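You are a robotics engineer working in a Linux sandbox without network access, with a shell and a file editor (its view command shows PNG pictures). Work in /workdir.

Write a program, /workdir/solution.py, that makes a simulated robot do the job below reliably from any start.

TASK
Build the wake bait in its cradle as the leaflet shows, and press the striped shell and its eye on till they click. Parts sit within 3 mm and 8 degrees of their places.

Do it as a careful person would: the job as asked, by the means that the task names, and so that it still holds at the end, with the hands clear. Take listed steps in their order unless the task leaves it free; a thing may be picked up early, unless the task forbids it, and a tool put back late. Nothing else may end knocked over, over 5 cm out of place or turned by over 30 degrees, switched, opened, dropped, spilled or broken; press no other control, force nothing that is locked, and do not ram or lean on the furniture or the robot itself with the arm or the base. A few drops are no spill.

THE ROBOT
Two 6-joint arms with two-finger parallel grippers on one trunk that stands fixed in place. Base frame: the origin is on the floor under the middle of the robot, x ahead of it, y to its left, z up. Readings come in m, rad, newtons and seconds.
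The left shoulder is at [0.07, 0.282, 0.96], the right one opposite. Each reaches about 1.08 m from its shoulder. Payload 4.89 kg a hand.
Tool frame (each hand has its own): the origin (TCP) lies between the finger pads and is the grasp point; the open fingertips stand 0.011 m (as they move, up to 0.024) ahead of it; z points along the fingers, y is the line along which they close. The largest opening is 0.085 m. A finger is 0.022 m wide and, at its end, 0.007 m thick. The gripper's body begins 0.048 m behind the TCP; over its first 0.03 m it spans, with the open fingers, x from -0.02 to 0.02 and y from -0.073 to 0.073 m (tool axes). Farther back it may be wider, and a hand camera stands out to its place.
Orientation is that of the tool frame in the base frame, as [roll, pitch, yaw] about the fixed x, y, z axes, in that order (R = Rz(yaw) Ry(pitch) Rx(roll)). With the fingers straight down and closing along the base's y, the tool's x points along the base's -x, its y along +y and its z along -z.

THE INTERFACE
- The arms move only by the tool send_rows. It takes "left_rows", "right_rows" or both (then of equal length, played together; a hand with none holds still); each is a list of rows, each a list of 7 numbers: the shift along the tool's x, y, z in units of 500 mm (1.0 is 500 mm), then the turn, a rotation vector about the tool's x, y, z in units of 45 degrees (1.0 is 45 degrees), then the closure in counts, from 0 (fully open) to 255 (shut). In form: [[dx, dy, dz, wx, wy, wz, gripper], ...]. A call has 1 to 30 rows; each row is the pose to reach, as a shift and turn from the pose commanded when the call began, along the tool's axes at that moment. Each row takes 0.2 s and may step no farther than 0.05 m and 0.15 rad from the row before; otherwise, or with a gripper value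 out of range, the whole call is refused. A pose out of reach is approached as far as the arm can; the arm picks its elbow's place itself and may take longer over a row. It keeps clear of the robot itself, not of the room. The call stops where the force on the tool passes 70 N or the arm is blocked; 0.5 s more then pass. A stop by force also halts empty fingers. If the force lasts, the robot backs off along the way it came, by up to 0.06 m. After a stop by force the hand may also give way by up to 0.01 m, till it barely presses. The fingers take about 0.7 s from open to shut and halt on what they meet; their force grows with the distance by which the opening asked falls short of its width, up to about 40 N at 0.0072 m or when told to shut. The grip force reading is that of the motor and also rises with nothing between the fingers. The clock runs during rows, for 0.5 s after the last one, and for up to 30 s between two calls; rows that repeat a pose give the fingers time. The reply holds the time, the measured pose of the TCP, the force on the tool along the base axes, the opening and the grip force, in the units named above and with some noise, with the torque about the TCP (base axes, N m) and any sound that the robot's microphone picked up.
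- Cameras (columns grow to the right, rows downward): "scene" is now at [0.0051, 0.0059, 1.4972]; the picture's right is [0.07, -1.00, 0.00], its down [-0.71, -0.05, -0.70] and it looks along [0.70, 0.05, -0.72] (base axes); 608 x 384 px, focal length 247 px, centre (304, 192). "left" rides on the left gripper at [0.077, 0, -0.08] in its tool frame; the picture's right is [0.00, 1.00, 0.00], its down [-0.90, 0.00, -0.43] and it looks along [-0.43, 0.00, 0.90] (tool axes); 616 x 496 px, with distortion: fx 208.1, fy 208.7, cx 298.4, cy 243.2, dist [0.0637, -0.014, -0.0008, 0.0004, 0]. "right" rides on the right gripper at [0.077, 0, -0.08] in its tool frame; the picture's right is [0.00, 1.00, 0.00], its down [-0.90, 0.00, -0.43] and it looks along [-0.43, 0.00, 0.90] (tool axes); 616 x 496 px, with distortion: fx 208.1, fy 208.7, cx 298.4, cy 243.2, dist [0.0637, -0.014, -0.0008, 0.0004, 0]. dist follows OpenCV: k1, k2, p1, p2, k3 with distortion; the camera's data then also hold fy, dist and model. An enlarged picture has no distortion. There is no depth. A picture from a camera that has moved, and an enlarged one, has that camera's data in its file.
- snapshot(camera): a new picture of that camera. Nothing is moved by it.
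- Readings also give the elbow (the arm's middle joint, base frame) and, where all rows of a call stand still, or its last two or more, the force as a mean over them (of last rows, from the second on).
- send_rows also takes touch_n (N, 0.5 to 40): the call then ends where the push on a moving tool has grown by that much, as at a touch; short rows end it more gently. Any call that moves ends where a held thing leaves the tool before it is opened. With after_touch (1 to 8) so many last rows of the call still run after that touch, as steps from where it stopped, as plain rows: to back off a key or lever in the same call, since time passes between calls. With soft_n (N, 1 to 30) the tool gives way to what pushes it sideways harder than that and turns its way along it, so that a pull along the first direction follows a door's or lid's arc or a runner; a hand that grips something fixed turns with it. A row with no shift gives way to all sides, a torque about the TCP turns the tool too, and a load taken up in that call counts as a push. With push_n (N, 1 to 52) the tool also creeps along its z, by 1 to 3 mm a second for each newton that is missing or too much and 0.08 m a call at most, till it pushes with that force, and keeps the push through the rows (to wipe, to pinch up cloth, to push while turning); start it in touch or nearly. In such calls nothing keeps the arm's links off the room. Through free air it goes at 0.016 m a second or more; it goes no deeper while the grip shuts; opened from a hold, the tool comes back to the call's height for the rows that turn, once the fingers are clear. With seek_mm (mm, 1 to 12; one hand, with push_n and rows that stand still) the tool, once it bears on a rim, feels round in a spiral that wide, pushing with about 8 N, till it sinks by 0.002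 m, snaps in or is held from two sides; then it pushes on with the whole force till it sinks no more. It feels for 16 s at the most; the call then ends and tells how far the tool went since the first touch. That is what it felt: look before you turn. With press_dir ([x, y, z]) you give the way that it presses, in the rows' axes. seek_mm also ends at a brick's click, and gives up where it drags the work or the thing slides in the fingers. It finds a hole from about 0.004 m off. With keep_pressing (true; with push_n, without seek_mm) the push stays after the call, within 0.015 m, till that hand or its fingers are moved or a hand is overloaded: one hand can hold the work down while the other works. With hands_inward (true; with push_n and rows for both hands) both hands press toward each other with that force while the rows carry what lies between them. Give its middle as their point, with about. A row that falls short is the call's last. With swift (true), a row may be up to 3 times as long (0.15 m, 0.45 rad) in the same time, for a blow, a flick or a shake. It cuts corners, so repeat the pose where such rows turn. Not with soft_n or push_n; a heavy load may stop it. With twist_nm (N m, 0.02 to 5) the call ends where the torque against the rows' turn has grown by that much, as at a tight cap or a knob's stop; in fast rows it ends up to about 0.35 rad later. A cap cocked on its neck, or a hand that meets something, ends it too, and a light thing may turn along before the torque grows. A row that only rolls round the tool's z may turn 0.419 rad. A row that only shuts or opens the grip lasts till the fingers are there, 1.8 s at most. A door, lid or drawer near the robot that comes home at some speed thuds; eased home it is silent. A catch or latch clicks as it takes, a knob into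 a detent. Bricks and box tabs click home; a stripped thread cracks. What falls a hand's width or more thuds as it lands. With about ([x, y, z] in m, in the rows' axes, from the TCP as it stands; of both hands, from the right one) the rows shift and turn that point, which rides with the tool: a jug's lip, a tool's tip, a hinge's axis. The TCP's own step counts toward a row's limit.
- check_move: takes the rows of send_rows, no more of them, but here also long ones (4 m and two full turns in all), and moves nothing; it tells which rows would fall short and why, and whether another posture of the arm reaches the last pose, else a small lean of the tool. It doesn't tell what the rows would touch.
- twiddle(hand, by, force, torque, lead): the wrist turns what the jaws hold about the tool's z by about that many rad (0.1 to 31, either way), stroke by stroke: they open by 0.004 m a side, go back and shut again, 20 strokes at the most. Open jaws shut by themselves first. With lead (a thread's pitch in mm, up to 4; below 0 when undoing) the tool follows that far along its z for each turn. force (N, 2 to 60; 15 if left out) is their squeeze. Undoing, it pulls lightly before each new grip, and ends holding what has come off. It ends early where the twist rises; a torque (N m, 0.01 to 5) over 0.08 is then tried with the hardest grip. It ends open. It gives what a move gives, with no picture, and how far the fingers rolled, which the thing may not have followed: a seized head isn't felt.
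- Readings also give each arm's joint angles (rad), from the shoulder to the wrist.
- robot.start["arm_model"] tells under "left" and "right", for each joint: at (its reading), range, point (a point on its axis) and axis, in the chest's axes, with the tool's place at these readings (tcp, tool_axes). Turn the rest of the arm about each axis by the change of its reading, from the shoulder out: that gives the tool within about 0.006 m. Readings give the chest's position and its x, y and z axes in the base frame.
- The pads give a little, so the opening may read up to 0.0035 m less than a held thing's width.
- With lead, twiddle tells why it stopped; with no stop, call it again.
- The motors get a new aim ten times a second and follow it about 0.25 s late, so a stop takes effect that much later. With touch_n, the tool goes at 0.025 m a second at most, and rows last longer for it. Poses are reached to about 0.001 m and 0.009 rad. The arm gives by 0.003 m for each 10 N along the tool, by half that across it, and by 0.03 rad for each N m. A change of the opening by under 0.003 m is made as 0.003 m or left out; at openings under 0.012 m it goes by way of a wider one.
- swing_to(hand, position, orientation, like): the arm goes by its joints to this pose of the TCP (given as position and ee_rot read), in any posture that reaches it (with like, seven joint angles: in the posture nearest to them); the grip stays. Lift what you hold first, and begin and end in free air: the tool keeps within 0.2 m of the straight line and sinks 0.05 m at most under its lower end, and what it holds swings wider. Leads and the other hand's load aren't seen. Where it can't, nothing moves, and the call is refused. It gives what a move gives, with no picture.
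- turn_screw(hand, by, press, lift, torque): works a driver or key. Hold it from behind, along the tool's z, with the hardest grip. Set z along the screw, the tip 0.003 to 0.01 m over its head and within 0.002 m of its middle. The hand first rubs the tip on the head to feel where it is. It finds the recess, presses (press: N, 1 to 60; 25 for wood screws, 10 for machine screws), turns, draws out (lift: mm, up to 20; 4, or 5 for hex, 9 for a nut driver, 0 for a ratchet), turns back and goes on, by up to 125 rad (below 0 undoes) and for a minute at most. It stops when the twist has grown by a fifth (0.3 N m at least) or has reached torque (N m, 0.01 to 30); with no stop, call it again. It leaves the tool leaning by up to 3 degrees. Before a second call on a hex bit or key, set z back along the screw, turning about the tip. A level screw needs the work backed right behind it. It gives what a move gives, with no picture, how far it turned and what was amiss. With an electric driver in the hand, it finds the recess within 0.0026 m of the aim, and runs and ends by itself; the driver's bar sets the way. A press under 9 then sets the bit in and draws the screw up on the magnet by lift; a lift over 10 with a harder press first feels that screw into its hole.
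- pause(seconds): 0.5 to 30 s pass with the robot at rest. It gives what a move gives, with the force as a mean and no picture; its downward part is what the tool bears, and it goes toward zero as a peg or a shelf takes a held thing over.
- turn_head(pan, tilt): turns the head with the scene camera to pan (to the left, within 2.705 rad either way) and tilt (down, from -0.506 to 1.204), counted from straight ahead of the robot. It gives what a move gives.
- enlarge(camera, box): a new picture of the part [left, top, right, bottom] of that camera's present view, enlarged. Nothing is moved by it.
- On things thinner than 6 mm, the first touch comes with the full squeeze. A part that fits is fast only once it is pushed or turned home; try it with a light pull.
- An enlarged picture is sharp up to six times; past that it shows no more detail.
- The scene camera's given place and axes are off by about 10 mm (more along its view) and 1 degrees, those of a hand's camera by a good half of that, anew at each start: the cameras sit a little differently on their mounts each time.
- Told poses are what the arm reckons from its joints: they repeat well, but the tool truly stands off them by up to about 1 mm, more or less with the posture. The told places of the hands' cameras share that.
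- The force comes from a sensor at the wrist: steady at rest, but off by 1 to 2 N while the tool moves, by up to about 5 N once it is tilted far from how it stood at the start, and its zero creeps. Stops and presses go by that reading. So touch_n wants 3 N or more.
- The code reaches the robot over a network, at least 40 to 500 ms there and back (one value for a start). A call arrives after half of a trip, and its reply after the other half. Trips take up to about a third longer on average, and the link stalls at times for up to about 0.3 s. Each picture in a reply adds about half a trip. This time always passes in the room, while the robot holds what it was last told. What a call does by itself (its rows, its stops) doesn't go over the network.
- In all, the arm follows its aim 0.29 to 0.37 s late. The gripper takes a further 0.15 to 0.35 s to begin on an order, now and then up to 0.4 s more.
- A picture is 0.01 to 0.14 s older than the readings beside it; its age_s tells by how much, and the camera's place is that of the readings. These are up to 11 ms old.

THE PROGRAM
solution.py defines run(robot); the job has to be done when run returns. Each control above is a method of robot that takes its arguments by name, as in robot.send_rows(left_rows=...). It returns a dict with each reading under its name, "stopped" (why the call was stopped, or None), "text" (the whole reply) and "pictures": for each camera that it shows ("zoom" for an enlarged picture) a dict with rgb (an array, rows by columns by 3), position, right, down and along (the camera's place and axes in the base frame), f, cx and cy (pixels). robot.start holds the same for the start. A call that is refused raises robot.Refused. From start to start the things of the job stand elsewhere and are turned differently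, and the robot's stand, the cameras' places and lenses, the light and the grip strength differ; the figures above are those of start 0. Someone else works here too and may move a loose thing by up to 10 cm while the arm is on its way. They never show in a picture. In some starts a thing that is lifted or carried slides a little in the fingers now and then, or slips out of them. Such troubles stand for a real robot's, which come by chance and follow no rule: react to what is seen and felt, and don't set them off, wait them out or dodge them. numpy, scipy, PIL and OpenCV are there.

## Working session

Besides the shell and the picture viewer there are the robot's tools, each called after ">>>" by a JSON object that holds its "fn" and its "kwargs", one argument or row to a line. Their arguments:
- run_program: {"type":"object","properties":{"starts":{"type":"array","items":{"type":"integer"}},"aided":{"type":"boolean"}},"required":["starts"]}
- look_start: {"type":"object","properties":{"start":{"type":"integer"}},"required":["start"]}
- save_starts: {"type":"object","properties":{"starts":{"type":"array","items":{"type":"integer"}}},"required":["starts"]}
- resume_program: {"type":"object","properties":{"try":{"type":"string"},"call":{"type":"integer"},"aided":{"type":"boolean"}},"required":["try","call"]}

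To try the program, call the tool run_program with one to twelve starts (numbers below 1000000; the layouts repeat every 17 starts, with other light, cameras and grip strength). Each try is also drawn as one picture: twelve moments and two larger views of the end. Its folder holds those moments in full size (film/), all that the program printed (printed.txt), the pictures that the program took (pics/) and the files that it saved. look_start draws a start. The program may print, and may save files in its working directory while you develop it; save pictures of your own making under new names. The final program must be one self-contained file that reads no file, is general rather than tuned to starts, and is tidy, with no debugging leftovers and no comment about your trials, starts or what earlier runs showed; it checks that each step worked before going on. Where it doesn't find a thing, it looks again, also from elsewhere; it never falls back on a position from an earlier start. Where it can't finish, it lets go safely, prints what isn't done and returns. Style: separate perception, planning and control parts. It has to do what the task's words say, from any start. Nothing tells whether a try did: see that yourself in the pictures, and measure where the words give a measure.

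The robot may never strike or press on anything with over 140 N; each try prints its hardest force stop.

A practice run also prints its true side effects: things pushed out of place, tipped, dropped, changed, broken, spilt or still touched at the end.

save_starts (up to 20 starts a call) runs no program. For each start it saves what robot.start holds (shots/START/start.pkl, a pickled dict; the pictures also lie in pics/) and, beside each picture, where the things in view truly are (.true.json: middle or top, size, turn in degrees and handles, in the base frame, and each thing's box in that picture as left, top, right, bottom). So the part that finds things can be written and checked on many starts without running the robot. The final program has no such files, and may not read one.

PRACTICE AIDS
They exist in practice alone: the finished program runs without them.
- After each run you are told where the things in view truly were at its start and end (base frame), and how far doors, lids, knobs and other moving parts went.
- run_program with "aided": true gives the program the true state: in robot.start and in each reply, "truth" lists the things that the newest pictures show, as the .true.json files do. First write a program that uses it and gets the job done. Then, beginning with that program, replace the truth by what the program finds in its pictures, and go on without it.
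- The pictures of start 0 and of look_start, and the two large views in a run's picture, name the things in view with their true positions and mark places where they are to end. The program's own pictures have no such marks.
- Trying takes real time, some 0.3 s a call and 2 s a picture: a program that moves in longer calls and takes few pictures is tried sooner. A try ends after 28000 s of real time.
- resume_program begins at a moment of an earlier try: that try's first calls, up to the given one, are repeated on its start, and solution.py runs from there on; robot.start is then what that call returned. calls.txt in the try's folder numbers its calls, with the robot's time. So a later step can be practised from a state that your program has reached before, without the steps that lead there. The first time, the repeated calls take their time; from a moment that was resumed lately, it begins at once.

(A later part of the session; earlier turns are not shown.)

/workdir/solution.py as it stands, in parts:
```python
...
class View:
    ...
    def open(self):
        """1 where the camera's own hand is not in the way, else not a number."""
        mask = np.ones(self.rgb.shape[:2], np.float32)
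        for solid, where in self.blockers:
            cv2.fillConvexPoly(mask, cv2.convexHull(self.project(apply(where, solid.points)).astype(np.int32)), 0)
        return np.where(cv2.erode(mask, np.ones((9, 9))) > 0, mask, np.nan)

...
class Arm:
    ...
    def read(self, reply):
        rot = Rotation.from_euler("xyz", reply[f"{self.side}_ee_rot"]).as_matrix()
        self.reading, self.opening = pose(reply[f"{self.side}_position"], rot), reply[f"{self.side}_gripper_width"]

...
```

```bash
cd /workdir; python3 dev/build.py dev/trace.py dev/record.py; python3 -c "import ast;ast.parse(open('solution.py').read())"; cat src/10_head.py src/25_kit.py src/80_crew.py src/82_survey.py
```

```text
"""Build the wake bait in its cradle, in the order of the leaflet.

The file has five parts: geometry and the kit's measures, perception, planning, control, and the job.
Lengths are in metres; a pose is a 4x4 matrix in the base frame unless its name says otherwise.
"""
import collections
import contextlib
import functools
import itertools
from dataclasses import dataclass, replace

import cv2
import numpy as np
from scipy import ndimage
from scipy.linalg import block_diag
from scipy.optimize import least_squares
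from scipy.spatial import ConvexHull, cKDTree
from scipy.spatial.transform import Rotation

# ======================================================================================
# Geometry
# ======================================================================================

MM = 1e-3
X, Y, Z = np.eye(3)


class Trouble(Exception):
    """A step did not work."""


class Surprise(Trouble):
    """The bench is not as it was last seen."""


def unit(v):
    v = np.asarray(v, float)
    return v / np.maximum(np.linalg.norm(v, axis=-1, keepdims=True), 1e-12)


def pose(p=(0, 0, 0), rot=np.eye(3)):
    p, rot = np.asarray(p, float), np.asarray(rot, float)
    out = np.zeros(np.broadcast_shapes(p.shape[:-1], rot.shape[:-2]) + (4, 4))
    out[..., :3, :3], out[..., :3, 3], out[..., 3, 3] = rot, p, 1
    return out


def shift(x=0.0, y=0.0, z=0.0):
    return pose([x, y, z])


def turn(axis, angle=1.0):
    vec = np.asarray(angle, float)[..., None] * np.asarray(axis, float)
    return pose(rot=Rotation.from_rotvec(vec.reshape(-1, 3)).as_matrix().reshape(vec.shape + (3,)))


def inv(t):
    return np.linalg.inv(t)


def place(t):
    return t[..., :3, 3]


def apply(t, points):
    return np.asarray(points) @ np.swapaxes(t[..., :3, :3], -1, -2) + (place(t) if t.ndim == 2 else place(t)[..., None, :])


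def rotvec(t):
    return Rotation.from_matrix(t[..., :3, :3]).as_rotvec()


def heading(t):
    return np.arctan2(t[..., 1, 0], t[..., 0, 0])


def level(t):
    """The pose with its tilt taken out."""
    return pose(place(t), turn(Z, heading(t))[:3, :3])


def distance(a, b):
    return np.linalg.norm(place(a) - place(b), axis=-1)


def angle_between(a, b):
    return np.arccos(np.clip((unit(a) * unit(b)).sum(-1), -1, 1))


def swing(a, b):
    """The least turn that takes direction a to direction b."""
    return turn(unit(np.cross(a, b)), angle_between(a, b))


def nudged(t, step):
    """The pose shifted by step[:3] and turned about its own origin by step[3:], along the outer axes."""
    return pose(place(t) + step[:3], (turn(step[3:]) @ t)[:3, :3])


def slanted(azimuth, angle):
    """The direction that lies at an angle from straight up, toward an azimuth."""
    return np.array([np.sin(angle) * np.cos(azimuth), np.sin(angle) * np.sin(azimuth), np.cos(angle)])


def wrap(angle):
    return (angle + np.pi) % (2 * np.pi) - np.pi


def circle(radius, centre=(0, 0, 0), n=40):
    a = np.arange(n) * 2 * np.pi / n
    return np.c_[radius * np.cos(a), radius * np.sin(a), 0 * a] + centre


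def tilts(rings):
    """No turn, then rings of turns about level axes, each ring given as (angle, count)."""
    return turn(np.vstack([0 * X, *(circle(angle, n=count) for angle, count in rings)]))


def spins(count):
    return turn(Z, np.arange(count) * 2 * np.pi / count)


def pairs(first, second):
    """Every product of a pose from the first stack and one from the second."""
    return (first[:, None] @ second[None]).reshape(-1, 4, 4)


def lathe(profile, n=40):
    return np.vstack([circle(r * MM, (0, 0, z * MM), n) for r, z in profile])


def corners(xs, ys, zs):
    return np.array(list(itertools.product(xs, ys, zs)), float)


def trace(loop, step):
    """Evenly spaced points along a closed polygon, with their directions."""
    sides = np.roll(loop, -1, 0) - loop
    ends = np.cumsum(np.linalg.norm(sides, axis=1))
    count = max(8, int(ends[-1] / step))
    s = (np.arange(count) + 0.5) * ends[-1] / count
    i = np.searchsorted(ends, s)
    along = unit(sides[i])
    return loop[i] + sides[i] - along * (ends[i] - s)[:, None], along


# ======================================================================================
# Measures of the kit
# ======================================================================================

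@dataclass(eq=False)
class Shape:
    """What a camera can see of a thing: convex bodies, flat rims (loop, normal), and thin bright lines."""
    name: str
    tint: str
    solids: list
    rims: tuple = ()
    lines: tuple = ()
    outlined: int = 1      # how many of the solids show their silhouette

    def bodies(self):
        """The solids, and the lines given some thickness."""
        return self.solids + [Solid((line[:, None] + corners(*[(-1, 1)] * 3) * WIRE_RADIUS).reshape(-1, 3)) for line in self.lines]

    def bulk(self):
        """Points all over it."""
        step = max(1.5 * MM, self.size / 40)
        loops = [body.silhouette(axis) for body in self.bodies for axis in (X, Y, Z)]
        return np.vstack([trace(loop, step)[0] for loop in loops] + [loop for loop in loops if len(loop) < 9])

    def size(self):
        return np.ptp(np.vstack([body.points for body in self.bodies]), axis=0).max()


def prism(profile, half_thickness):
    return Solid(np.array([(x, y, z) for y, z in profile for x in (-half_thickness, half_thickness)]) * MM)


def plug(radius):
    """Body and end faces of a chamfered cylinder 18 mm long."""
    body = Solid(lathe([(radius - 1, -9), (radius, -8), (radius, 8), (radius - 1, 9)]))
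    return body, [(circle((radius - 1) * MM, s * 9 * MM * Z), s * Z) for s in (1, -1)]


def dome(side):
    """A shell's outer body, above (1) or below (-1) its flat face."""
    a = np.linspace(0, np.pi, 17)
    across, up = np.sign(np.cos(a)) * abs(np.cos(a)) ** 0.6, np.sin(a).clip(0) ** 0.6
    return Solid(np.vstack([np.c_[0 * a + x, w * across, side * h * up] for x, w, h in STATIONS]))


# A shell's frame lies in its flat face, x toward the tail, y toward the back. Stations: x, half width, height.
STATIONS = MM * np.array([(-95, 6, 5), (-91, 12, 9), (-82, 18, 12.5), (-65, 23, 15.5), (-40, 26, 17.3),
                          (-10, 26.5, 17.5), (20, 25, 16.8), (50, 21, 15), (75, 16.5, 12.5), (95, 12, 10)])
OUTLINE = np.vstack([STATIONS * [1, -1, 0], STATIONS[::-1] * [1, 1, 0]])
SHELL_DEPTH = STATIONS[:, 2].max()
HANGER_SEATS = [shift(x * MM, y * MM) @ turn(Z, np.radians(wire))
                for x, y, wire in ((-78, 0, 180), (-46, -8.5, -90), (52, -4, -90), (78, 0, 0))]
SLUG_SEATS = [shift(x * MM, -8.5 * MM) for x in (-22, 2, 26)]
BALL_SEATS = [shift(x * MM, 10.5 * MM) for x in (-10, -34, 14)]
POCKETS = [circle(r * MM, place(seat)) for seats, r in ((HANGER_SEATS, 5.27), (SLUG_SEATS, 5.77), (BALL_SEATS, 7.56))
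           for seat in seats]
PEGS = MM * np.array([(-87.5, 21.7, 0), (-87.5, -21.7, 0), (68, 23.2, 0), (68, -23.2, 0), (101, 0, 0)])
SOCKET = np.array([-64, 7, 15.5]) * MM
PLATE_HEIGHT, BOARD_HEIGHT = 16 * MM, 8.5 * MM
USUAL_HEIGHT = 0.76                                     # of a bench: a first guess for the head's camera
FIXTURE_HEIGHT, CLUTTER_HEIGHT, LEAFLET_HEIGHT = 15 * MM, 85 * MM, 320 * MM

POCKETED = Shape("pocketed shell", "white", [dome(-1)], [(loop, Z) for loop in (OUTLINE, *POCKETS)], outlined=0)
STRIPED = Shape("striped shell", "paint", [dome(1)], [(circle(r * MM, SOCKET), Z) for r in (2.8, 6.9)])
BOARD_EDGE = corners((-0.17, 0.17), (-0.28, 0.28), (0,))[[0, 2, 3, 1]]
BOARD = Shape("board", "board", [Solid(np.vstack([BOARD_EDGE, BOARD_EDGE - BOARD_HEIGHT * Z]))], [(BOARD_EDGE, Z)], outlined=0)
CRADLE = Shape("cradle", "blue", [box((-120, 120), (-60, 60), (-16, 0))]
               + [Solid(lathe([(5, 0), (5, 13), (3, 15)], 16) + peg) for peg in PEGS], lines=(OUTLINE + 0.6 * MM * Z,), outlined=0)
PLATE = Shape("cradle", "blue", CRADLE.solids[:1], [(corners((-0.12, 0.12), (-0.06, 0.06), (0,))[[0, 2, 3, 1]], Z)], outlined=0)
EYE_SOCKET = Shape("socket", "paint", [Solid(lathe([(7, -1), (7, 0)]) + SOCKET)], STRIPED.rims, outlined=0)
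SLUG = Shape("slug", "grey", [plug(5.5)[0]], plug(5.5)[1])
BARREL = Shape("hanger", "brass", [plug(5)[0]], plug(5)[1])
WIRE_RADIUS = 0.8 * MM
WIRE = (np.array([(5.5, 0, 0), (19.5, 0, 0)]) * MM, circle(4.1 * MM, 24 * MM * X))
BARE_WIRE = Shape("hanger", "brass", BARREL.solids, lines=WIRE, outlined=0)
HANGER = Shape("hanger", "brass", BARREL.solids, BARREL.rims, WIRE)
BALL = Shape("ball", "grey", [Solid(lathe([(7 * np.sin(a), 7 * np.cos(a)) for a in np.linspace(0.1, np.pi - 0.1, 19)], 32))])
EYE = Shape("eye", "red", [Solid(lathe([(7, -2.15), (7, 2.95), (5.8, 5.1), (3.65, 6.45)])), Solid(lathe([(2.4, -6.5), (2.4, -2.15)], 20))],
            [(circle(3.65 * MM, 6.45 * MM * Z), Z), (circle(2.4 * MM, -6.5 * MM * Z), -Z)], outlined=2)
LIP = Shape("lip", "lime", [prism([(y, s * z) for y, z in side for s in (1, -1)], 1.5)
                            for side in (((-24, 11.5), (-19, 17.5), (-9, 17.5), (6, 8)), ((6, 7.5), (22.7, 7.5), (24, 6.2)))],
            outlined=2)
FLIPS = turn(X, [0, np.pi])
SYMMETRIES = {POCKETED: spins(1), STRIPED: spins(1), HANGER: FLIPS, SLUG: pairs(spins(24), FLIPS), EYE: spins(24),
              LIP: turn(Y, [0, np.pi]), BALL: pairs(tilts(((0.25, 8), (0.5, 12))), spins(24))}

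SHELLS = (POCKETED, STRIPED)
AXES = {BALL: 0 * Z[None], SLUG: Z[None], EYE: Z[None]}     # the directions that count, for parts that are round
LEADING_POINTS = {shape: MM * np.array(points) for shape, points in (
    (POCKETED, [(-85, 0, 0), (70, 0, 0)]), (STRIPED, [(-75, 0, 0), (70, 0, 0)]), (HANGER, [(0, 0, -9), (12, 0, 0)]),
    (SLUG, [(0, 0, -9)]), (BALL, [(0, 0, 0)]), (LIP, [(0, 8, -7.5), (0, 24, -7.5)]), (EYE, [(0, 0, -6.5)]))}


def askew(shape, first, second):
    """The angle by which two poses of a shape differ, its symmetries left aside."""
    axes, turns = AXES.get(shape, np.eye(3)), (inv(first) @ second @ SYMMETRIES[shape])[:, :3, :3]
    return np.linalg.norm(axes @ turns - axes, axis=2).max(1).min()


@dataclass(eq=False)
class Step:
    """One part of the lure, with its seat in the frame of the pocketed shell."""
    name: str
    shape: Shape
    seat: np.ndarray
    entry: float                # height over its seat at which it meets what it goes into
    sunk: float                 # height over its seat below which it is in
    drop: float = 0.0           # how far it may fall into its seat when let go
    floor: float = 0.0          # level in the shell's frame that the fingertips stay above
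    crown: np.ndarray = None    # where it is pressed, in the shell's frame


STEPS = [
    Step("pocketed shell", POCKETED, shift(), 15 * MM, 3.5 * MM, floor=-SHELL_DEPTH),
    *(Step(f"{name} hanger", HANGER, seat, 9 * MM, 5 * MM, 3 * MM)
      for name, seat in zip(("nose", "front belly", "rear belly", "tail"), HANGER_SEATS)),
    *(Step(f"{name} slug", SLUG, seat, 9 * MM, 5 * MM, 3 * MM) for name, seat in zip(("front", "middle", "rear"), SLUG_SEATS)),
    *(Step(f"{name} ball", BALL, shift(z=0.7 * MM) @ seat, 7 * MM, 6 * MM, 4.5 * MM)
      for name, seat in zip(("middle", "front", "rear"), BALL_SEATS)),
    Step("diving lip", LIP, shift(-63 * MM, -31.5 * MM, MM), 6.5 * MM, 2.5 * MM, floor=-SHELL_DEPTH),
    Step("striped shell", STRIPED, shift(), 9 * MM, 2.5 * MM, crown=np.array([-10 * MM, 0, SHELL_DEPTH])),
    Step("eye", EYE, pose(SOCKET + 2.5 * MM * Z), 3 * MM, 1.2 * MM, floor=SOCKET[2] + 0.5 * MM, crown=SOCKET + 9 * MM * Z),
]
LOWER_SHELL, UPPER_SHELL = (step for step in STEPS if step.shape in (POCKETED, STRIPED))


# ======================================================================================
# Control: both arms at the bench
# ======================================================================================

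class Crew:
    """The two arms, of which one works while the other waits at home."""

    def __init__(self, arms, bench):
        self.arms, self.bench = arms, bench
        self.planner = Planner([arm.kin for arm in arms], [arm.home for arm in arms], bench)

    def partner(self, arm):
        return self.arms[arm is self.arms[0]]

    def holder(self):
        return next((arm for arm in self.arms if arm.load), None)

    def heard_click(self):
        """Whether something has snapped in since this was last asked."""
        clicked = any("snap" in arm.heard for arm in self.arms)
        for arm in self.arms:
            arm.heard = ""
        return clicked

    def travel(self, arm, goal, alone=True):
        """Move a hand through free air, by way of its home if there is no other way."""
        other = self.partner(arm)
        if alone:
            self.park(other)
        load = apply(arm.load.held, arm.load.shape.bulk[::3]) if arm.load else np.zeros((1, 3))
        path = functools.partial(plan_path, arm.kin, opening=arm.opening, terrain=self.planner.terrain(),
                                 other=arm_cloud(other.kin, other.tool, other.opening), load=load)
        try:
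            poses = path(arm.tool, goal)
        except Trouble:
            poses = np.vstack([path(arm.tool, arm.home), path(arm.home, goal)])
        arm.follow(poses)

    def park(self, arm):
        if distance(arm.tool, arm.home) > 0.02:
            self.travel(arm, arm.home, alone=False)

    def view(self, target, direction, reach, span, arm=None, yaw=None, bearing=0.12):
        """A picture of a point from about this direction and distance, by the arm that is best placed for it."""
        options = []
        for each in [arm] if arm else self.arms:
            tool, cost = plan_view(each.kin, each.camera.mount, each.kin.split(each.tool)[1] if yaw is None else yaw,
                                   target, direction, reach, self.planner.terrain(), bearing)
            cost += 0.8 * (distance(each.tool, each.home) < 0.02) + 2 * max(abs(target[1] - each.kin.base[1]) - 0.45, 0)
            options.append((cost, tool, each))
        _, tool, arm = cheaper(*options)
        if tool is None:
            raise Trouble("no camera can get a view there")
        self.travel(arm, tool)
        arm.jaws(FULL_OPENING)
        return arm.look(target, span)


# ======================================================================================
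# Control: looking
# ======================================================================================

SEEN, SURE = 0.4, 0.6       # the supports from which a fit is believed where a thing is expected, and anywhere


def sight_cradle(robot):
    """The cradle's rough pose, from the head's camera."""
    rows, columns = robot.start["pictures"]["scene"]["rgb"].shape[:2]
    middle = [columns // 4, rows // 4, 3 * columns // 4, 3 * rows // 4]
    for pan, tilt in ((0, 0.75), (0.35, 0.75), (-0.35, 0.75), (0, 0.5), (0, 1.0)):
        robot.turn_head(pan=pan, tilt=tilt)
        view = View(robot.enlarge(camera="scene", box=middle)["pictures"]["zoom"])
        found = find_large(CRADLE, [view], Grid((0.8, 0), (0.5, 0.7), 4 * MM), USUAL_HEIGHT, 15)
        if found.support > SEEN:
            return level(found.pose)
    raise Trouble("the cradle is not to be seen")


class Surveyor:
    """Takes the pictures that keep the knowledge of the bench up to date."""

    # Azimuth and angle of the camera, yaw of the hand and bearing of the target, for the left arm.
    CALIBRATION_VIEWS = ((0, 0, 0, 0.1), (3.1, 0.6, -0.6, 0.35), (1.9, 0.6, 1.0, 0.3),
                         (0, 0, 1.6, 0.0), (1.5, 0.4, 2.8, 0.3), (-2.3, 0.5, -1.6, 0.1))
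    CLOSE_VIEWS = ((0, 0.15), (2.2, 0.55), (-2.2, 0.55))
    SWEEPS = ((5, 3, 0.3), (7, 4, 0.22))        # pictures along and across the board, and their distance
    SEARCHES = ((4, 2), (150, 6))               # spots tried for each missing part, and close looks that may be in vain

    def __init__(self, crew):
        self.crew, self.bench = crew, crew.bench
        self.decoys = []        # poses at which a close look showed no part

    def cradle_in(self, view):
        return find_large(CRADLE, [view], Grid(place(self.bench.cradle), 0.3, 2 * MM), self.bench.cradle[2, 3], 20)

    def circle_cradle(self, arm):
        """Fits and sightings of the cradle from several sides."""
        bench, side, sightings, mounts = self.bench, np.sign(arm.kin.base[1]), [], []
        found = self.cradle_in(self.crew.view(place(bench.cradle), Z, 0.34, 0.5, arm))
        if found.support > SEEN:
            bench.move_cradle(level(found.pose))
        for azimuth, angle, yaw, bearing in self.CALIBRATION_VIEWS:
            view = self.crew.view(place(bench.cradle), slanted(side * azimuth, angle), 0.27, 0.31, arm, side * yaw, bearing)
            found = self.cradle_in(view)
            sightings.append((found, sighting(view, found.pose)))
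            mounts.append(place(inv(arm.reading) @ view.told))
        arm.camera.told_mount[:3, 3] = np.mean(mounts, 0)
        return sightings

    def calibrate(self):
        """Find the cradle exactly, and with it how each hand's camera sits and sees colours."""
        seen = [each for arm in self.crew.arms for each in self.circle_cradle(arm)]
        best = max((found for found, _ in seen), key=lambda found: found.support).pose
        sightings = [each for found, each in seen if found.support > 0.55 and found.pose[:3, 0] @ best[:3, 0] > 0.99]
        views = [view for view, *_ in sightings]
        if min(sum(view.lens is arm.camera for view in views) for arm in self.crew.arms) < 4:
            raise Trouble("the hands' cameras do not see the cradle well")
        cradle, scatter = calibrate(sightings, level(best))
        if scatter > 3.5 * MM:
            for arm in self.crew.arms:
                arm.camera.correction = np.eye(4)
            raise Trouble("the pictures do not agree on where the cradle is")
        self.bench.move_cradle(cradle)
        ring = corners((-0.14, 0.14), (-0.08, 0.08), (-PLATE_HEIGHT,))[[0, 2, 3, 1]]
        self.match_colours(views, apply(cradle, trace(ring, 5 * MM)[0]))

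    @staticmethod
    def match_colours(views, points_on_board):
        for lens in {view.lens for view in views}:
            lens.board_colour = median_colour([view for view in views if view.lens is lens], points_on_board)

    def find_board(self):
        middle = place(self.bench.cradle) - PLATE_HEIGHT * Z
        views = []
        for arm in self.crew.arms[::-1]:
            views.append(self.crew.view(middle, Z, 0.42, 0.9, arm, bearing=0.3))
            found = find_large(BOARD, views, Grid(middle, 0.6, 5 * MM), middle[2], 1)
            if found.support > SEEN:
                return self.bench.lay_out(shift(z=middle[2] - found.pose[2, 3]) @ level(found.pose))
        raise Trouble("the board is not to be seen")

    def sweep(self, along, across, reach):
        """Overlapping pictures of the board and its surroundings."""
        board = self.bench.board
        spots = [(x, y, 0) for i, y in enumerate(np.linspace(0.29, -0.29, along) * np.sign(board[1, 1]))
                 for x in np.linspace(-0.143, 0.143, across)[::(-1) ** i]]
        views = [self.crew.view(spot, Z, reach, 1.6 * reach) for spot in apply(board, spots)]
        self.match_colours(views, apply(board, corners(np.linspace(-0.16, 0.16, 17), np.linspace(-0.27, 0.27, 28), (0,))))
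        return views

    def take_stock(self):
        """Map the bench afresh and find the loose parts, with a closer sweep if any is missing.

        A doubtful find is taken only where there is no other part for the next step.
        """
        bench, doubtful = self.bench, []
        for sweep in self.SWEEPS:
            known = [part for part in bench.loose if part.support > SURE]
            sheets = self.map_bench(self.sweep(*sweep))
            for depth, patience in self.SEARCHES:
                doubtful += self.find_small_parts(self.hints(sheets, depth), known, patience)
            self.search_seats()
            if not any(bench.missing(step.shape) for step in STEPS):
                break
        for part in sorted(doubtful, key=self.prospect, reverse=True):
            if part.shape is bench.pending()[0].shape and all(other.shape is not part.shape for other in bench.loose):
                self.enter(part)
        bench.stale = False

    def prospect(self, find):
        """The promise of a find, which fades with each close look there that was in vain."""
        return find.promise * 0.6 ** sum(distance(find.pose, decoy) < 9 * MM for decoy in self.decoys)

    def find_large_things(self, views):
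        bench = self.bench
        grid = Grid(place(bench.board), (0.3, 0.41), 3 * MM)
        on_board = grid.footprint(apply(bench.board, BOARD_EDGE), 0.04)
        plate = find_large(PLATE, views, grid, bench.board[2, 3] + PLATE_HEIGHT, 1, on_board)
        if plate.support > SEEN:
            bench.move_cradle(max(level(plate.pose) @ spins(2), key=lambda at: at[:3, 0] @ bench.cradle[:3, 0]))
        for shape, height in ((POCKETED, SHELL_DEPTH), (STRIPED, 4 * MM)):
            for floor in (0, PLATE_HEIGHT, PLATE_HEIGHT + SHELL_DEPTH) if bench.missing(shape) else ():
                found = find_large(shape, views, grid, bench.board[2, 3] + floor + height, 3 if floor == 0 else 15, on_board)
                if found.support > SEEN:
                    bench.add(found)
                    break

    def map_bench(self, views):
        """Enter the large things; returns the views laid onto the bench."""
        bench = self.bench
        bench.loose = []
        self.find_large_things(views)
        bench.furnish(views)
        return [Sheet(view, bench.grid, bench.board[2, 3] + 10 * MM) for view in views]

    def hints(self, sheets, depth):
        """What may be the small parts that are missing, the likeliest first; depth is the count of spots tried for each."""
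        bench, ground = self.bench, self.bench.ground()
        allowed = bench.open_to_search(ground)
        counts = {kind: depth * sum(map(bench.missing, kind)) for kind in KINDS}
        hints = [hint for kind in KINDS if counts[kind] for hint in candidates(kind, sheets, bench.grid, ground, allowed, counts[kind])]
        return sorted(hints, key=self.prospect, reverse=True)

    def find_small_parts(self, hints, known, patience):
        """Enter the known parts that are still in their places and look closely at the other hints; returns the doubtful finds."""
        misses = []
        for hint in hints:
            kind, spot = kind_of(hint.shape), place(hint.pose)
            if self.bench.occupied(hint.pose) or not any(map(self.bench.missing, kind)):
                continue
            same = [part for part in known if part.shape in kind and distance(part.pose, hint.pose) < 3.5 * MM]
            if same:
                self.enter(same[0])
            elif len(misses) < patience:
                found = self.identify(kind, self.close_views(spot), spot)
                if not (found and found.support > SURE and self.enter(found)):
                    misses.append(found)
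                    self.decoys.append(hint.pose)
        return [found for found in misses if found and found.support > SEEN]

    def search_seats(self):
        """Look whether a small part that is missing has fallen into an open seat."""
        bench = self.bench
        for step in bench.pending() if LOWER_SHELL in bench.built else ():
            if step.shape is bench.pending()[0].shape and step.shape not in SHELLS and bench.missing(step.shape):
                self.enter(self.confirm(step.shape, bench.seat(step), self.close_views(place(bench.seat(step)))))

    def enter(self, part):
        """Enter a part that was found unless it is one too many or known already; returns whether it was."""
        new = part is not None and self.bench.missing(part.shape) and (part.shape in SHELLS or not self.bench.occupied(part.pose))
        if new:
            self.bench.add(part)
        return new

    def close_views(self, spot, reach=0.2, span=0.11):
        return [self.crew.view(spot, slanted(*direction), reach, span) for direction in self.CLOSE_VIEWS]

    def identify(self, kind, views, spot):
        return close_up(kind, views, spot, self.bench.ground()[self.bench.grid.index(spot)])

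    def confirm(self, shape, at, views):
        """The fit of a part if it is about where it is thought to be."""
        found = fit(shape, at, views, (3, 1.5, 0.8), (3, 3, 3, 6, 6, 10), self.bench.blockers())
        return found if found.support > SURE else None

    def find_again(self, part):
        """Look at a part that was handled; if it is not there, the whole bench has to be searched."""
        spot = place(part.pose)
        views = self.close_views(spot, 0.26, 0.32) if part.shape in SHELLS else self.close_views(spot)
        self.bench.loose.remove(part)
        found = self.confirm(part.shape, part.pose, views)
        if found is None and part.shape in SHELLS:
            found = find_large(part.shape, views, Grid(spot, 0.2, 2 * MM), spot[2], 15)
        elif found is None:
            found = self.identify(kind_of(part.shape), views, spot)
        if not (found and found.support > SURE and self.enter(found)):
            self.bench.stale = True

    def refit_base(self, arm, step):
        """Fit what a part goes into from where the hand is, so that the arm's errors of posture drop out."""
        bench = self.bench
        shape, at = bench.base()
        blockers = bench.blockers(but=UPPER_SHELL if shape is STRIPED else LOWER_SHELL)
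        blockers += [(solid, arm.tool @ arm.load.held) for solid in arm.load.shape.solids]
        view = arm.look(place(bench.seat(step)), 0.24 if step.shape in SHELLS else 0.11)
        found = fit(shape, at, [view], (4, 2, 1, 0.6), (3, 3, 0.8, 0.5 if shape is CRADLE else 2.5, 0.5, 2), blockers, at)
        if found.support > SEEN and step.shape is EYE:
            view = arm.look(apply(found.pose, SOCKET), 0.05)
            found = fit(EYE_SOCKET, found.pose, [view], (1.2, 0.6), (1.5, 1.5, 0.2, 0.2, 0.1, 0.1), blockers, at)
        if found.support < SEEN:
            raise Surprise(f"the {shape.name} is not where it was")
        bench.move_base(found.pose)

    def sits(self, step, at, views):
        """Whether the views show a part in its seat."""
        bench = self.bench
        found = in_seat(step.shape, at, views, bench.blockers(but=step), bench.lure)
        if step is LOWER_SHELL and found.support > SEEN and bench.seated(step, found.pose):
            bench.lure = found.pose
        return found.support > SEEN and bench.seated(step, found.pose)

    def inspect(self):
        """Before the lure is shut, look whether all its parts are still in their seats."""
        bench = self.bench
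        views = self.close_views(place(bench.lure), 0.22, 0.24)
        for step in list(bench.built):
            if not self.sits(step, bench.seat(step), views) and step is not LOWER_SHELL:
                bench.doubt(step)
```

```bash
cd /workdir; cat src/86_fitter.py src/90_job.py; cat dev/trace.py dev/record.py
```

```text
# ======================================================================================
# Control: handling the parts
# ======================================================================================

def span_for(shape):
    """The width of a picture that shows a part well."""
    return max(0.06, 1.2 * shape.size)


def squeezed(width):
    """The opening to ask for that grips a width firmly."""
    return 0.95 * width - 5 * MM


class Fitter:
    """Picks parts up, passes them on, puts them in and presses them home, and checks each of these."""

    # Offsets at which a part is tried, the first measure toward the camera, whose sight is least sure that way.
    SEARCH = 0.7 * MM * np.array([(0, 0), (1, 0), (-1, 0), (2, 0), (-2, 0), (0.5, 1), (-0.5, -1), (-0.5, 1), (0.5, -1),
                                  (3, 0), (-3, 0), (0, 2), (0, -2)])
    PUSHES = (10, 16, 24, 32, 42, 52)

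    def __init__(self, crew, surveyor):
        self.crew, self.surveyor, self.bench, self.planner = crew, surveyor, crew.bench, crew.planner

    def approach(self, arm, part, stance):
        """Hover over a loose part and take a last look at it; returns the stance's pose corrected by that look."""
        lift = shift(z=self.planner.headroom(self.crew.arms.index(arm), part, stance))
        self.planner.shunned.append(stance.tool)
        arm.jaws(stance.opening)
        self.crew.travel(arm, shift(z=7 * MM) @ lift @ stance.tool)
        part.support = 0
        view = arm.look(place(part.pose), span_for(part.shape))
        seen = fit(part.shape, part.pose, [view], (3, 1.5, 0.8, 0.5), (2.5, 2.5, 0.7, 2, 2, 4), self.bench.blockers())
        if seen.support < SEEN or distance(seen.pose, part.pose) > 4 * MM:
            raise Trouble(f"the {part.shape.name} is not where it was")
        goal, part.pose = seen.pose @ inv(part.pose) @ stance.tool, seen.pose
        arm.glide(lift @ goal)
        return goal

    @staticmethod
    def reach_in(arm, goal):
        if arm.feel(goal, 2 * MM) and distance(arm.tool, goal) > 2.5 * MM:
            raise Trouble(f"something is in the way of the {arm.side} hand")

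    @staticmethod
    def close_on(arm, stance):
        arm.jaws(squeezed(stance.width))
        narrowest = (stance.width + max(squeezed(stance.width), 0)) / 2
        if not narrowest < arm.opening < stance.width + 3 * MM:
            amiss = "nothing" if arm.opening <= narrowest else "something too wide"
            arm.jaws(stance.opening)
            raise Trouble(f"the {arm.side} hand closed on {amiss}")

    def pick(self, arm, part, stance):
        """Grip a part and lift it; for a flat one the fingertips go right down onto what it lies on."""
        goal = self.approach(arm, part, stance)
        flat = np.ptp(apply(part.pose, part.shape.bulk)[:, 2]) < 6 * MM
        with arm.dipping():
            self.reach_in(arm, shift(z=-2 * MM * flat) @ goal)
            self.close_on(arm, stance)
            self.bench.loose.remove(part)
            held = shift(*place(inv(arm.tool) @ goal) * [1, 0, 1]) @ inv(goal) @ part.pose
            arm.load = Load(part.shape, held, stance.width)
            arm.rise_to(goal[2, 3] + 0.035)
        self.regard(arm)
        self.planner.shunned.pop()

    @staticmethod
    def regard(arm, depth_slack=1.0):
        """Look how the part sits in the hand; returns whether it has stayed as it was."""
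        load = arm.load
        view = arm.look(place(arm.tool @ load.held), span_for(load.shape))
        found = in_hand(load.shape, load.held, arm.tool, view, depth_slack)
        if found.support < 0.35:
            load.tries += 1
            raise Trouble(f"the {load.shape.name} is not to be seen in the {arm.side} hand")
        before, load.held = load.held, inv(arm.tool) @ found.pose
        return np.linalg.norm(apply(before, load.shape.bulk) - apply(load.held, load.shape.bulk), axis=1).max() < 2.5 * MM

    def let_go(self, arm, opening, at):
        """Open the hand; until it is seen, the part counts as lying at the given pose."""
        shape, arm.load = arm.load.shape, None
        self.bench.add(Fit(shape, at, 0))
        arm.jaws(opening)
        return self.bench.loose[-1]

    def write_off(self, arm):
        """Note that what a hand held has fallen down."""
        if arm.load:
            shape, at, arm.load = arm.load.shape, arm.tool @ arm.load.held, None
            floor = self.bench.ground()[self.bench.grid.index(place(at))]
            self.bench.add(Fit(shape, shift(z=floor - lowest(shape, at)) @ at, 0))

    def set_down(self, arm):
        stance = self.planner.aside(self.crew.arms.index(arm), arm.tool, arm.load)
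        if stance is None:
            raise Trouble(f"there is no room to set the {arm.load.shape.name} down")
        self.crew.travel(arm, shift(z=0.035) @ stance.tool)
        with arm.dipping():
            arm.lower(0.041, 1.5 * MM)
            self.let_go(arm, stance.opening, arm.tool @ arm.load.held)

    def rake(self, arm, part, stance, pull):
        """Draw a part along with the fingertips."""
        goal = self.approach(arm, part, stance)
        arm.jaws(stance.width)
        with arm.dipping(7 * MM):
            self.reach_in(arm, goal)
            part.pose = pose(pull) @ part.pose
            arm.feel(pose(pull) @ goal, 3 * MM, 12)
            arm.glide(pose(-3 * MM * unit(pull)) @ arm.tool)

    def hand_over(self, giver, route):
        taker, load = self.crew.partner(giver), giver.load
        giving, taking = self.planner.meeting(route)
        self.crew.travel(giver, giving.tool)
        if not self.regard(giver):
            return
        load.tries += 1
        grip, part = route.handover[1].tool, giver.tool @ load.held
        taker.jaws(taking.opening)
        self.crew.travel(taker, part @ grip @ shift(z=-BACK_OFF), alone=False)
        try:
            taker.glide(part @ grip @ shift(z=-0.025))
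            view = taker.look(place(part), span_for(load.shape))
            seen = fit(load.shape, part, [view], (2.4, 1.2, 0.6), (1.2, 1.2, 1.2, 1, 1, 1), hand_solids(giver.tool, giver.opening))
            part = seen.pose if seen.support > SEEN else part
            taker.line_up(part @ grip @ shift(z=-0.02), tip_reach(taking.width) * Z[None])
            self.reach_in(taker, taker.tool @ shift(z=0.02))
            self.close_on(taker, taking)
            giver.load, taker.load = None, Load(load.shape, inv(grip), taking.width, load.tries - 1)
            giver.jaws(giving.opening)
        finally:
            empty = taker if giver.load else giver
            empty.glide(empty.tool @ shift(z=-BACK_OFF), 0.008)
        self.regard(taker, depth_slack=3)

    def insert(self, arm, step, stance):
        bench, load = self.bench, arm.load
        placing = inv(bench.seat(step)) @ stance.part
        self.crew.travel(arm, self.planner.lookout(self.crew.arms.index(arm), step, stance))
        if not self.regard(arm):
            return
        self.surveyor.refit_base(arm, step)
        load.tries += 1
        seat = bench.seat(step)
        goal = seat @ placing @ inv(load.held)
        arm.glide(shift(z=arm.tool[2, 3] - goal[2, 3]) @ goal, 0.02)
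        with arm.dipping():
            self.seek(arm, step, goal, placing[2, 3])
            part = self.let_go(arm, stance.opening, seat @ pose(rot=placing[:3, :3]))
        if self.surveyor.sits(step, part.pose, [arm.look(place(seat), span_for(step.shape))]):
            bench.build(step, part)

    def seek(self, arm, step, goal, lift):
        """Lower a part into its seat, which lies by the lift under its goal; where it stalls, try a little to the side."""
        seat = self.bench.seat(step)
        points = apply(inv(goal) @ shift(z=lift) @ seat, LEADING_POINTS[step.shape])
        above = shift(z=step.entry + 2.5 * MM - lift) @ goal
        arm.glide(above, 0.006)
        for offset in self.SEARCH:
            arm.line_up(pose(level(goal)[:3, :2] @ offset) @ above, points)
            arm.lower(round(arm.tool[2, 3] - goal[2, 3] + (0.5 if step.drop else 2) * MM, 3), MM)
            if arm.tool[2, 3] - goal[2, 3] + lift < step.sunk:
                return
            arm.rise_to(above[2, 3])
        raise Trouble(f"the {step.name} does not go in")

    def press(self, step):
        """Press a part home with the shut fingertips, harder and harder until it clicks."""
        hand, tool = self.planner.pressing(apply(self.bench.seat(step) @ inv(step.seat), step.crown))
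        arm = self.crew.arms[hand]
        self.crew.travel(arm, shift(z=0.025) @ tool)
        arm.jaws(0)
        with arm.dipping():
            arm.glide(shift(z=6 * MM) @ tool)
            for newtons in self.PUSHES if arm.lower(11 * MM, MM) else ():
                arm.push(newtons)
                if self.crew.heard_click():
                    return self.bench.clicked.append(step)
        self.bench.doubt(step)
        raise Trouble(f"the {step.name} does not click")


# ======================================================================================
# The job
# ======================================================================================

class Job:
    """Works through the steps of the leaflet, one action at a time, each chosen by what is known of the bench."""

    EFFORT_PER_STEP, EFFORT_OF_STOCKTAKING, TRIES_PER_GRIP = 60, 8, 3

    def __init__(self, crew):
        self.crew, self.bench, self.planner = crew, crew.bench, crew.planner
        self.surveyor = Surveyor(crew)
        self.fitter = Fitter(crew, self.surveyor)
        self.inspected = False

    def build(self):
        for preparation in (self.surveyor.calibrate, self.surveyor.find_board):
            if not any(self.attempt(preparation) for _ in range(4)):
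                raise Trouble("the bench cannot be made out")
        effort = collections.Counter()
        while self.bench.pending():
            step = self.bench.pending()[0]
            effort[step] += self.EFFORT_OF_STOCKTAKING if self.bench.stale and not self.crew.holder() else 1
            if effort[step] > self.EFFORT_PER_STEP:
                raise Trouble(f"the {step.name} failed too often")
            self.attempt(self.advance, step)

    def attempt(self, action, *arguments):
        """Carry out an action and return whether it worked; where it fails, note what has to be looked at again."""
        try:
            action(*arguments)
            return True
        except (Trouble, ValueError) as trouble:
            print(f"Setback: {trouble}.")
            self.inspected = False
            self.bench.stale |= isinstance(trouble, (Surprise, ValueError))
            if isinstance(trouble, Slip):
                self.fitter.write_off(trouble.arm)
            return False

    def advance(self, step):
        bench, holder = self.bench, self.crew.holder()
        unseen = [part for part in bench.loose if not part.support]
        placed = [part for part in bench.loose if part.shape is step.shape and bench.seated(step, part.pose)]
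        if holder:
            self.carry_on(holder, step)
        elif bench.stale:
            self.surveyor.take_stock()
        elif unseen:
            self.surveyor.find_again(unseen[0])
        elif step in bench.built:
            self.fitter.press(step)
        elif placed:
            bench.build(step, placed[0])
        elif step is UPPER_SHELL and not self.inspected and not any(map(bench.over_cradle, bench.loose)):
            self.surveyor.inspect()
            self.inspected = True
        else:
            self.fetch(step)

    def fetch(self, step):
        """Pick up the handiest part for a step, one that lies on the cradle first, or draw one nearer."""
        parts = [part for part in self.bench.loose if part.shape is step.shape]
        if not parts:
            raise Surprise(f"there is no {step.shape.name} to be seen")
        options = []
        for part in [part for part in parts if self.bench.over_cradle(part)] or parts:
            options.append((*self.planner.from_bench(part, step), part))
            if options[-1][0] < 1.5:
                break
        cost, route, part = cheaper(*options)
        raking = self.planner.rake(part)[1] if cost > (3 if part.shape in SHELLS else 16) else None
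        if raking:
            hand, stance, pull = raking
            self.fitter.rake(self.crew.arms[hand], part, stance, pull)
        elif route:
            self.fitter.pick(self.crew.arms[route.hand], part, route.pick)
        else:
            raise Surprise(f"no hand gets at the {part.shape.name}")

    def carry_on(self, arm, step):
        """Put in the part that a hand holds, pass it on, or set it aside."""
        route = None
        if not self.bench.stale and arm.load.tries < self.TRIES_PER_GRIP:
            route = self.planner.from_hand(self.crew.arms.index(arm), arm.tool, arm.load, step)
        if route and route.put:
            self.fitter.insert(arm, step, route.put)
        elif route and route.handover:
            self.fitter.hand_over(arm, route)
        else:
            self.fitter.set_down(arm)

    def finish(self):
        """Set down what is still held, take the hands away, and tell what is not done."""
        for arm in self.crew.arms:
            if arm.load:
                self.attempt(self.fitter.set_down, arm)
        for arm in self.crew.arms:
            self.attempt(self.crew.park, arm)
        left = ", ".join(step.name for step in self.bench.pending())
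        print(f"Not done: {left}." if left else "The wake bait is built; the striped shell and the eye have clicked.")


def run(robot):
    arms, job = [Arm(robot, side) for side in ("left", "right")], None
    try:
        for arm in arms:
            arm.follow(arm.kin.between(arm.tool, arm.home, 0.035, 0.1))
        job = Job(Crew(arms, Bench(sight_cradle(robot))))
        job.build()
    except Trouble as trouble:
        print(f"Stopped: {trouble}." + ("" if job else " Nothing is built."))
    finally:
        if job:
            job.finish()
import pickle,copy,os,time,traceback,sys,resource
np.set_printoptions(precision=2,suppress=True,linewidth=190)
def desc(T): return f"{(place(T)*1e3).round(1)} rpy {Rotation.from_matrix(T[:3,:3]).as_euler('xyz',degrees=True).round(1)}"
def _pack(r):
    r=dict(r)
    if 'pictures' in r: r['pictures']={k:dict(p,rgb=cv2.imencode('.png',p['rgb'],[cv2.IMWRITE_PNG_COMPRESSION,1])[1]) for k,p in r['pictures'].items()}
    return r
def _unpack(r):
    r=dict(r)
    if 'pictures' in r: r['pictures']={k:dict(p,rgb=cv2.imdecode(p['rgb'],cv2.IMREAD_COLOR)) for k,p in r['pictures'].items()}
    return r
class EndOfTape(BaseException): pass
def read_tape(path):
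    with open(path,'rb') as f:
        while True:
            try: yield pickle.load(f)
            except EOFError: return
class Tape:
    def __init__(self,robot,path=None,upto=10**9):
        self.robot=robot; self.n=0; self.upto=upto if path else 0; self.Refused=getattr(robot,'Refused',RuntimeError)
        self.old=read_tape(path) if path else None
        self.start=_unpack(next(self.old)) if path else robot.start
        self.out=open('tape.pkl','wb') if robot else None; self.put(_pack(self.start)); self.last=self.start; self.truth=[]; self.clock=0
    def put(self,x):
        if self.out: pickle.dump(x,self.out); self.out.flush()
    def __getattr__(self,name):
        def call(**kw):
            self.n+=1
            if self.n<=self.upto:
                e=next(self.old,None)
                if e is None: raise EndOfTape('end')
                if e[0]!=name: raise EndOfTape(f'call {self.n}: {name} but tape has {e[0]}')
                self.put(e); r=_unpack(e[2])
            elif self.robot is None: raise EndOfTape('upto')
            else:
                r=getattr(self.robot,name)(**kw); self.put((name,kw,_pack(r)))
            self.last=r; self.clock=r.get('clock',self.clock)
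            if name=='enlarge': self.truth=r.get('truth',[])
            if r.get('heard'): note('   heard',r['heard'])
            if r.get('stopped') and 'as was asked' not in r['stopped']: note('   STOPPED',r['stopped'])
            return r
        return call
class G: tape=None; f=None; job=None; hook=None
def note(*a):
    print(f'[{G.tape.n:4d} {time.process_time():5.0f}]',*a,file=G.f,flush=True)
_fit=fit; KEYS=(SLUG,BALL,HANGER,EYE,LIP)
def fit(shape,at,views,reaches,slack,*a,**k):
    r=_fit(shape,at,views,reaches,slack,*a,**k); who=sys._getframe(1).f_code.co_name
    if who in('approach','refit_base','confirm','hand_over'):
        note('   fit',who,shape.name,'%.2f'%r.support,'moved',desc(inv(at)@r.pose) if who!='approach' else (place(r.pose)-place(at))*1e3,tnear(r) if shape in KEYS else '')
        if G.hook: G.hook(who,shape,at,views,r,a,k)
    return r
_in_hand=in_hand
def in_hand(shape,held,tool,view,*a):
    r=_in_hand(shape,held,tool,view,*a); h=inv(tool)@r.pose
    note('   in hand',shape.name,'%.2f'%r.support,desc(h),'change',(place(h)-place(held))*1e3,np.degrees(rotvec(h@inv(held))).round(1),tnear(r))
    if G.hook: G.hook('in_hand',shape,tool@held,[view],r,(),{})
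    return r
_find_large=find_large
def find_large(shape,*a,**k):
    r=_find_large(shape,*a,**k); note('   large',shape.name,'%.2f'%r.support,desc(r.pose)); return r
_close_up=close_up
def close_up(kind,views,spot,floor):
    r=_close_up(kind,views,spot,floor)
    note('   close',(spot*1e3).round(),*(['%s %.2f/%.2f=%.3f %s'%(r.shape.name,r.likeness,r.support,r.promise,desc(r.pose)),tnear(r)] if r else [kind[0].name,'nothing']))
    return r
def tnear(r):
    c=apply(r.pose,[0.012,0,0]) if r.shape is HANGER else place(r.pose)
    T=[(np.linalg.norm(c-t['centre']),t) for t in G.tape.truth if r.shape.name.split()[0] in t['name']]
    if not T: return ''
    e,t=min(T,key=lambda x:x[0]); return 'TRUE e%.1f t%s'%(e*1e3,t.get('tilt')) if e<0.015 else 'false'
_calibrate=calibrate
def calibrate(s,g):
    r=_calibrate(s,g); note('   calibrated',len(s),desc(r[0]),'%.2f'%(r[1]*1e3)); return r
def lean(T): return 'lean %d/%d yaw %d'%(np.degrees(np.arcsin(T[2,0].clip(-1,1))),np.degrees(np.arcsin(T[2,1].clip(-1,1))),np.degrees(heading(T@DOWN)))
def short(x):
    if isinstance(x,Arm): return x.side
    if isinstance(x,Step): return '<'+x.name+'>'
    if isinstance(x,Fit): return f'{x.shape.name}@{(place(x.pose)*1e3).round()}'
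    if isinstance(x,Stance): return f'({lean(x.tool)} w{x.width*1e3:.0f} o{x.opening*1e3:.0f})'
    if isinstance(x,Route): return 'route['+' '.join(['LR'[x.hand]]+[k+short(v) for k,v in(('pick',x.pick),('put',x.put)) if v]+(['HANDOVER'] if x.handover else []))+']'
    if isinstance(x,(float,np.floating)): return '%.2f'%x
    if isinstance(x,tuple): return '('+' '.join(map(short,x))+')'
    if isinstance(x,np.ndarray) and x.shape==(3,): return str((x*1e3).round())
    return '' if isinstance(x,(np.ndarray,list,Load)) else str(x)[:30]
def spy(cls,name,after=None,before=True):
    f=getattr(cls,name)
    def g(self,*a,**k):
        if before: note(name,*map(short,a))
        try: r=f(self,*a,**k)
        except Trouble as e:
            if before: note('!!',name,type(e).__name__,e)
            raise
        except Exception:
            if before: note('!! EXC',name,traceback.format_exc())
            raise
        if after: after(self,a,r)
        return r
    setattr(cls,name,g)
def truths(names=None):
    return ' | '.join(f"{t['name'].split()[-1]} {t['centre']} y{t.get('yaw')} t{t.get('tilt')}" for t in G.tape.truth if names is None or any(n in t['name'] for n in names))
for n in('pick','set_down','rake','hand_over','insert','press','write_off'): spy(Fitter,n)
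for n in('calibrate','find_board','find_again','inspect'): spy(Surveyor,n)
spy(Surveyor,'take_stock',lambda s,a,r:note('   missing',[(k.name,s.bench.missing(k)) for k in PINCHES if s.bench.missing(k)],'rss',resource.getrusage(0).ru_maxrss//1000))
for n in('from_bench','from_hand','rake'): spy(Planner,n,lambda s,a,r,n=n:note('   plan',n,*map(short,a[:1]),short(r)),False)
def _low(s,a,r):
    b=G.job.bench; t='   lower touch %s F %s'%(r,G.tape.last.get(s.side+'_ft_force'))
    if s.load: st=b.pending()[0]; t+=' part-seat %s'%(apply(inv(b.lure),place(s.tool@s.load.held))*1e3-apply(inv(b.lure),place(b.seat(st)))*1e3)
    else: t+=' tip z %.1f'%((s.tool[2,3]-tip_reach(0)-b.lure[2,3])*1e3)
    note(t)
spy(Arm,'lower',_low,False)
spy(Arm,'feel',lambda s,a,r:r and sys._getframe(2).f_code.co_name!='lower' and note('   touched',(place(s.tool)-place(a[0]))*1e3),False)
spy(Arm,'push',lambda s,a,r:note('   push',a,G.tape.last.get(s.side+'_ft_force'),'z %.1f'%((s.tool[2,3]-tip_reach(0)-G.job.bench.lure[2,3])*1e3)),False)
spy(Arm,'jaws',lambda s,a,r:a[0]<0.085 and note('   jaws %.1f -> %.1f'%(a[0]*1e3,s.opening*1e3)),False)
spy(Surveyor,'hints',lambda s,a,r:r and note('   hints',' '.join('%s%.2f'%(h.shape.name[0],h.promise) for h in r[:30])),False)
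_adv=Job.advance
def _adv2(s,st):
    try: _adv(s,st)
    except Trouble as e:
        if 'no hand' in str(e) or 'there is no' in str(e): note('!!',e)
        raise
    except Exception: note('!! EXC',traceback.format_exc()); raise
Job.advance=_adv2
spy(Job,'__init__',lambda s,a,r:setattr(G,'job',s),False)
spy(Bench,'build',lambda s,a,r:note('BUILT',a[0].name),False)
_run=run
def run(robot,path=None,upto=10**9):
    if robot is not None and os.path.exists('/workdir/dev/resume.txt'):
        path,upto=open('/workdir/dev/resume.txt').read().split(); path=f'/workdir/runs/{path}/tape.pkl'; upto=int(upto)
    G.f=open('trace.txt','w') if robot is not None else sys.stdout; G.tape=Tape(robot,path,upto)
    try: _run(G.tape)
    except Exception: traceback.print_exc(); traceback.print_exc(file=G.f)
    note('end clock',G.tape.clock); print('calls',G.tape.n,'cpu %.0f'%time.process_time(),'clock',G.tape.clock,'rss',resource.getrusage(0).ru_maxrss//1000)
_in_seat=in_seat
def in_seat(shape,at,views,*a):
    r=_in_seat(shape,at,views,*a); note('   fit sits',shape.name,'%.2f'%r.support,'moved',desc(inv(at)@r.pose),tnear(r) if shape in KEYS else '')
    if G.hook: G.hook('sits',shape,at,views,r,a,{})
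    return r
# records perception inputs for offline work
def _pv(v): return dict(n=v.n,camera=v.camera,colour=v.lens.board_colour.copy(),tool=v.blockers[0][1],opening=v.opening)
def _pb(b,full=False): return dict(cradle=b.cradle,lure=b.lure,board=b.board,fixed=(b.fixed*1e3).astype(np.float16) if 0 else (b.fixed.astype(np.float32) if full else None),built=[s.name for s in b.built],clicked=[s.name for s in b.clicked],loose=[(p.shape.name,p.pose,p.support) for p in b.loose])
_SN={id(v):k for k,v in list(globals().items()) if isinstance(v,Shape)}
def _rec(what,views,**k):
    with open(globals().get('LOGPATH','log.pkl'),'ab') as f: pickle.dump(dict(what=what,n=G.tape.n,views=[_pv(v) for v in views],**k),f)
_look=Arm.look
def _look2(self,*a):
    v=_look(self,*a); v.n=G.tape.n; v.opening=self.opening; return v
Arm.look=_look2
_mb=Surveyor.map_bench
def _mb2(self,views):
    b=_pb(self.bench); r=_mb(self,views); _rec('sweep',views,bench=b,after=_pb(self.bench,True)); return r
Surveyor.map_bench=_mb2
_id=Surveyor.identify
def _id2(self,kind,views,spot):
    _rec('close',views,bench=_pb(self.bench),kind=_SN[id(kind[0])],spot=spot); return _id(self,kind,views,spot)
Surveyor.identify=_id2
def _hook(who,shape,at,views,r,a,k):
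    if who!='close': _rec(who,views,shape=_SN[id(shape)],at=at,pose=r.pose,support=r.support,bench=_pb(G.job.bench))
G.hook=_hook
```

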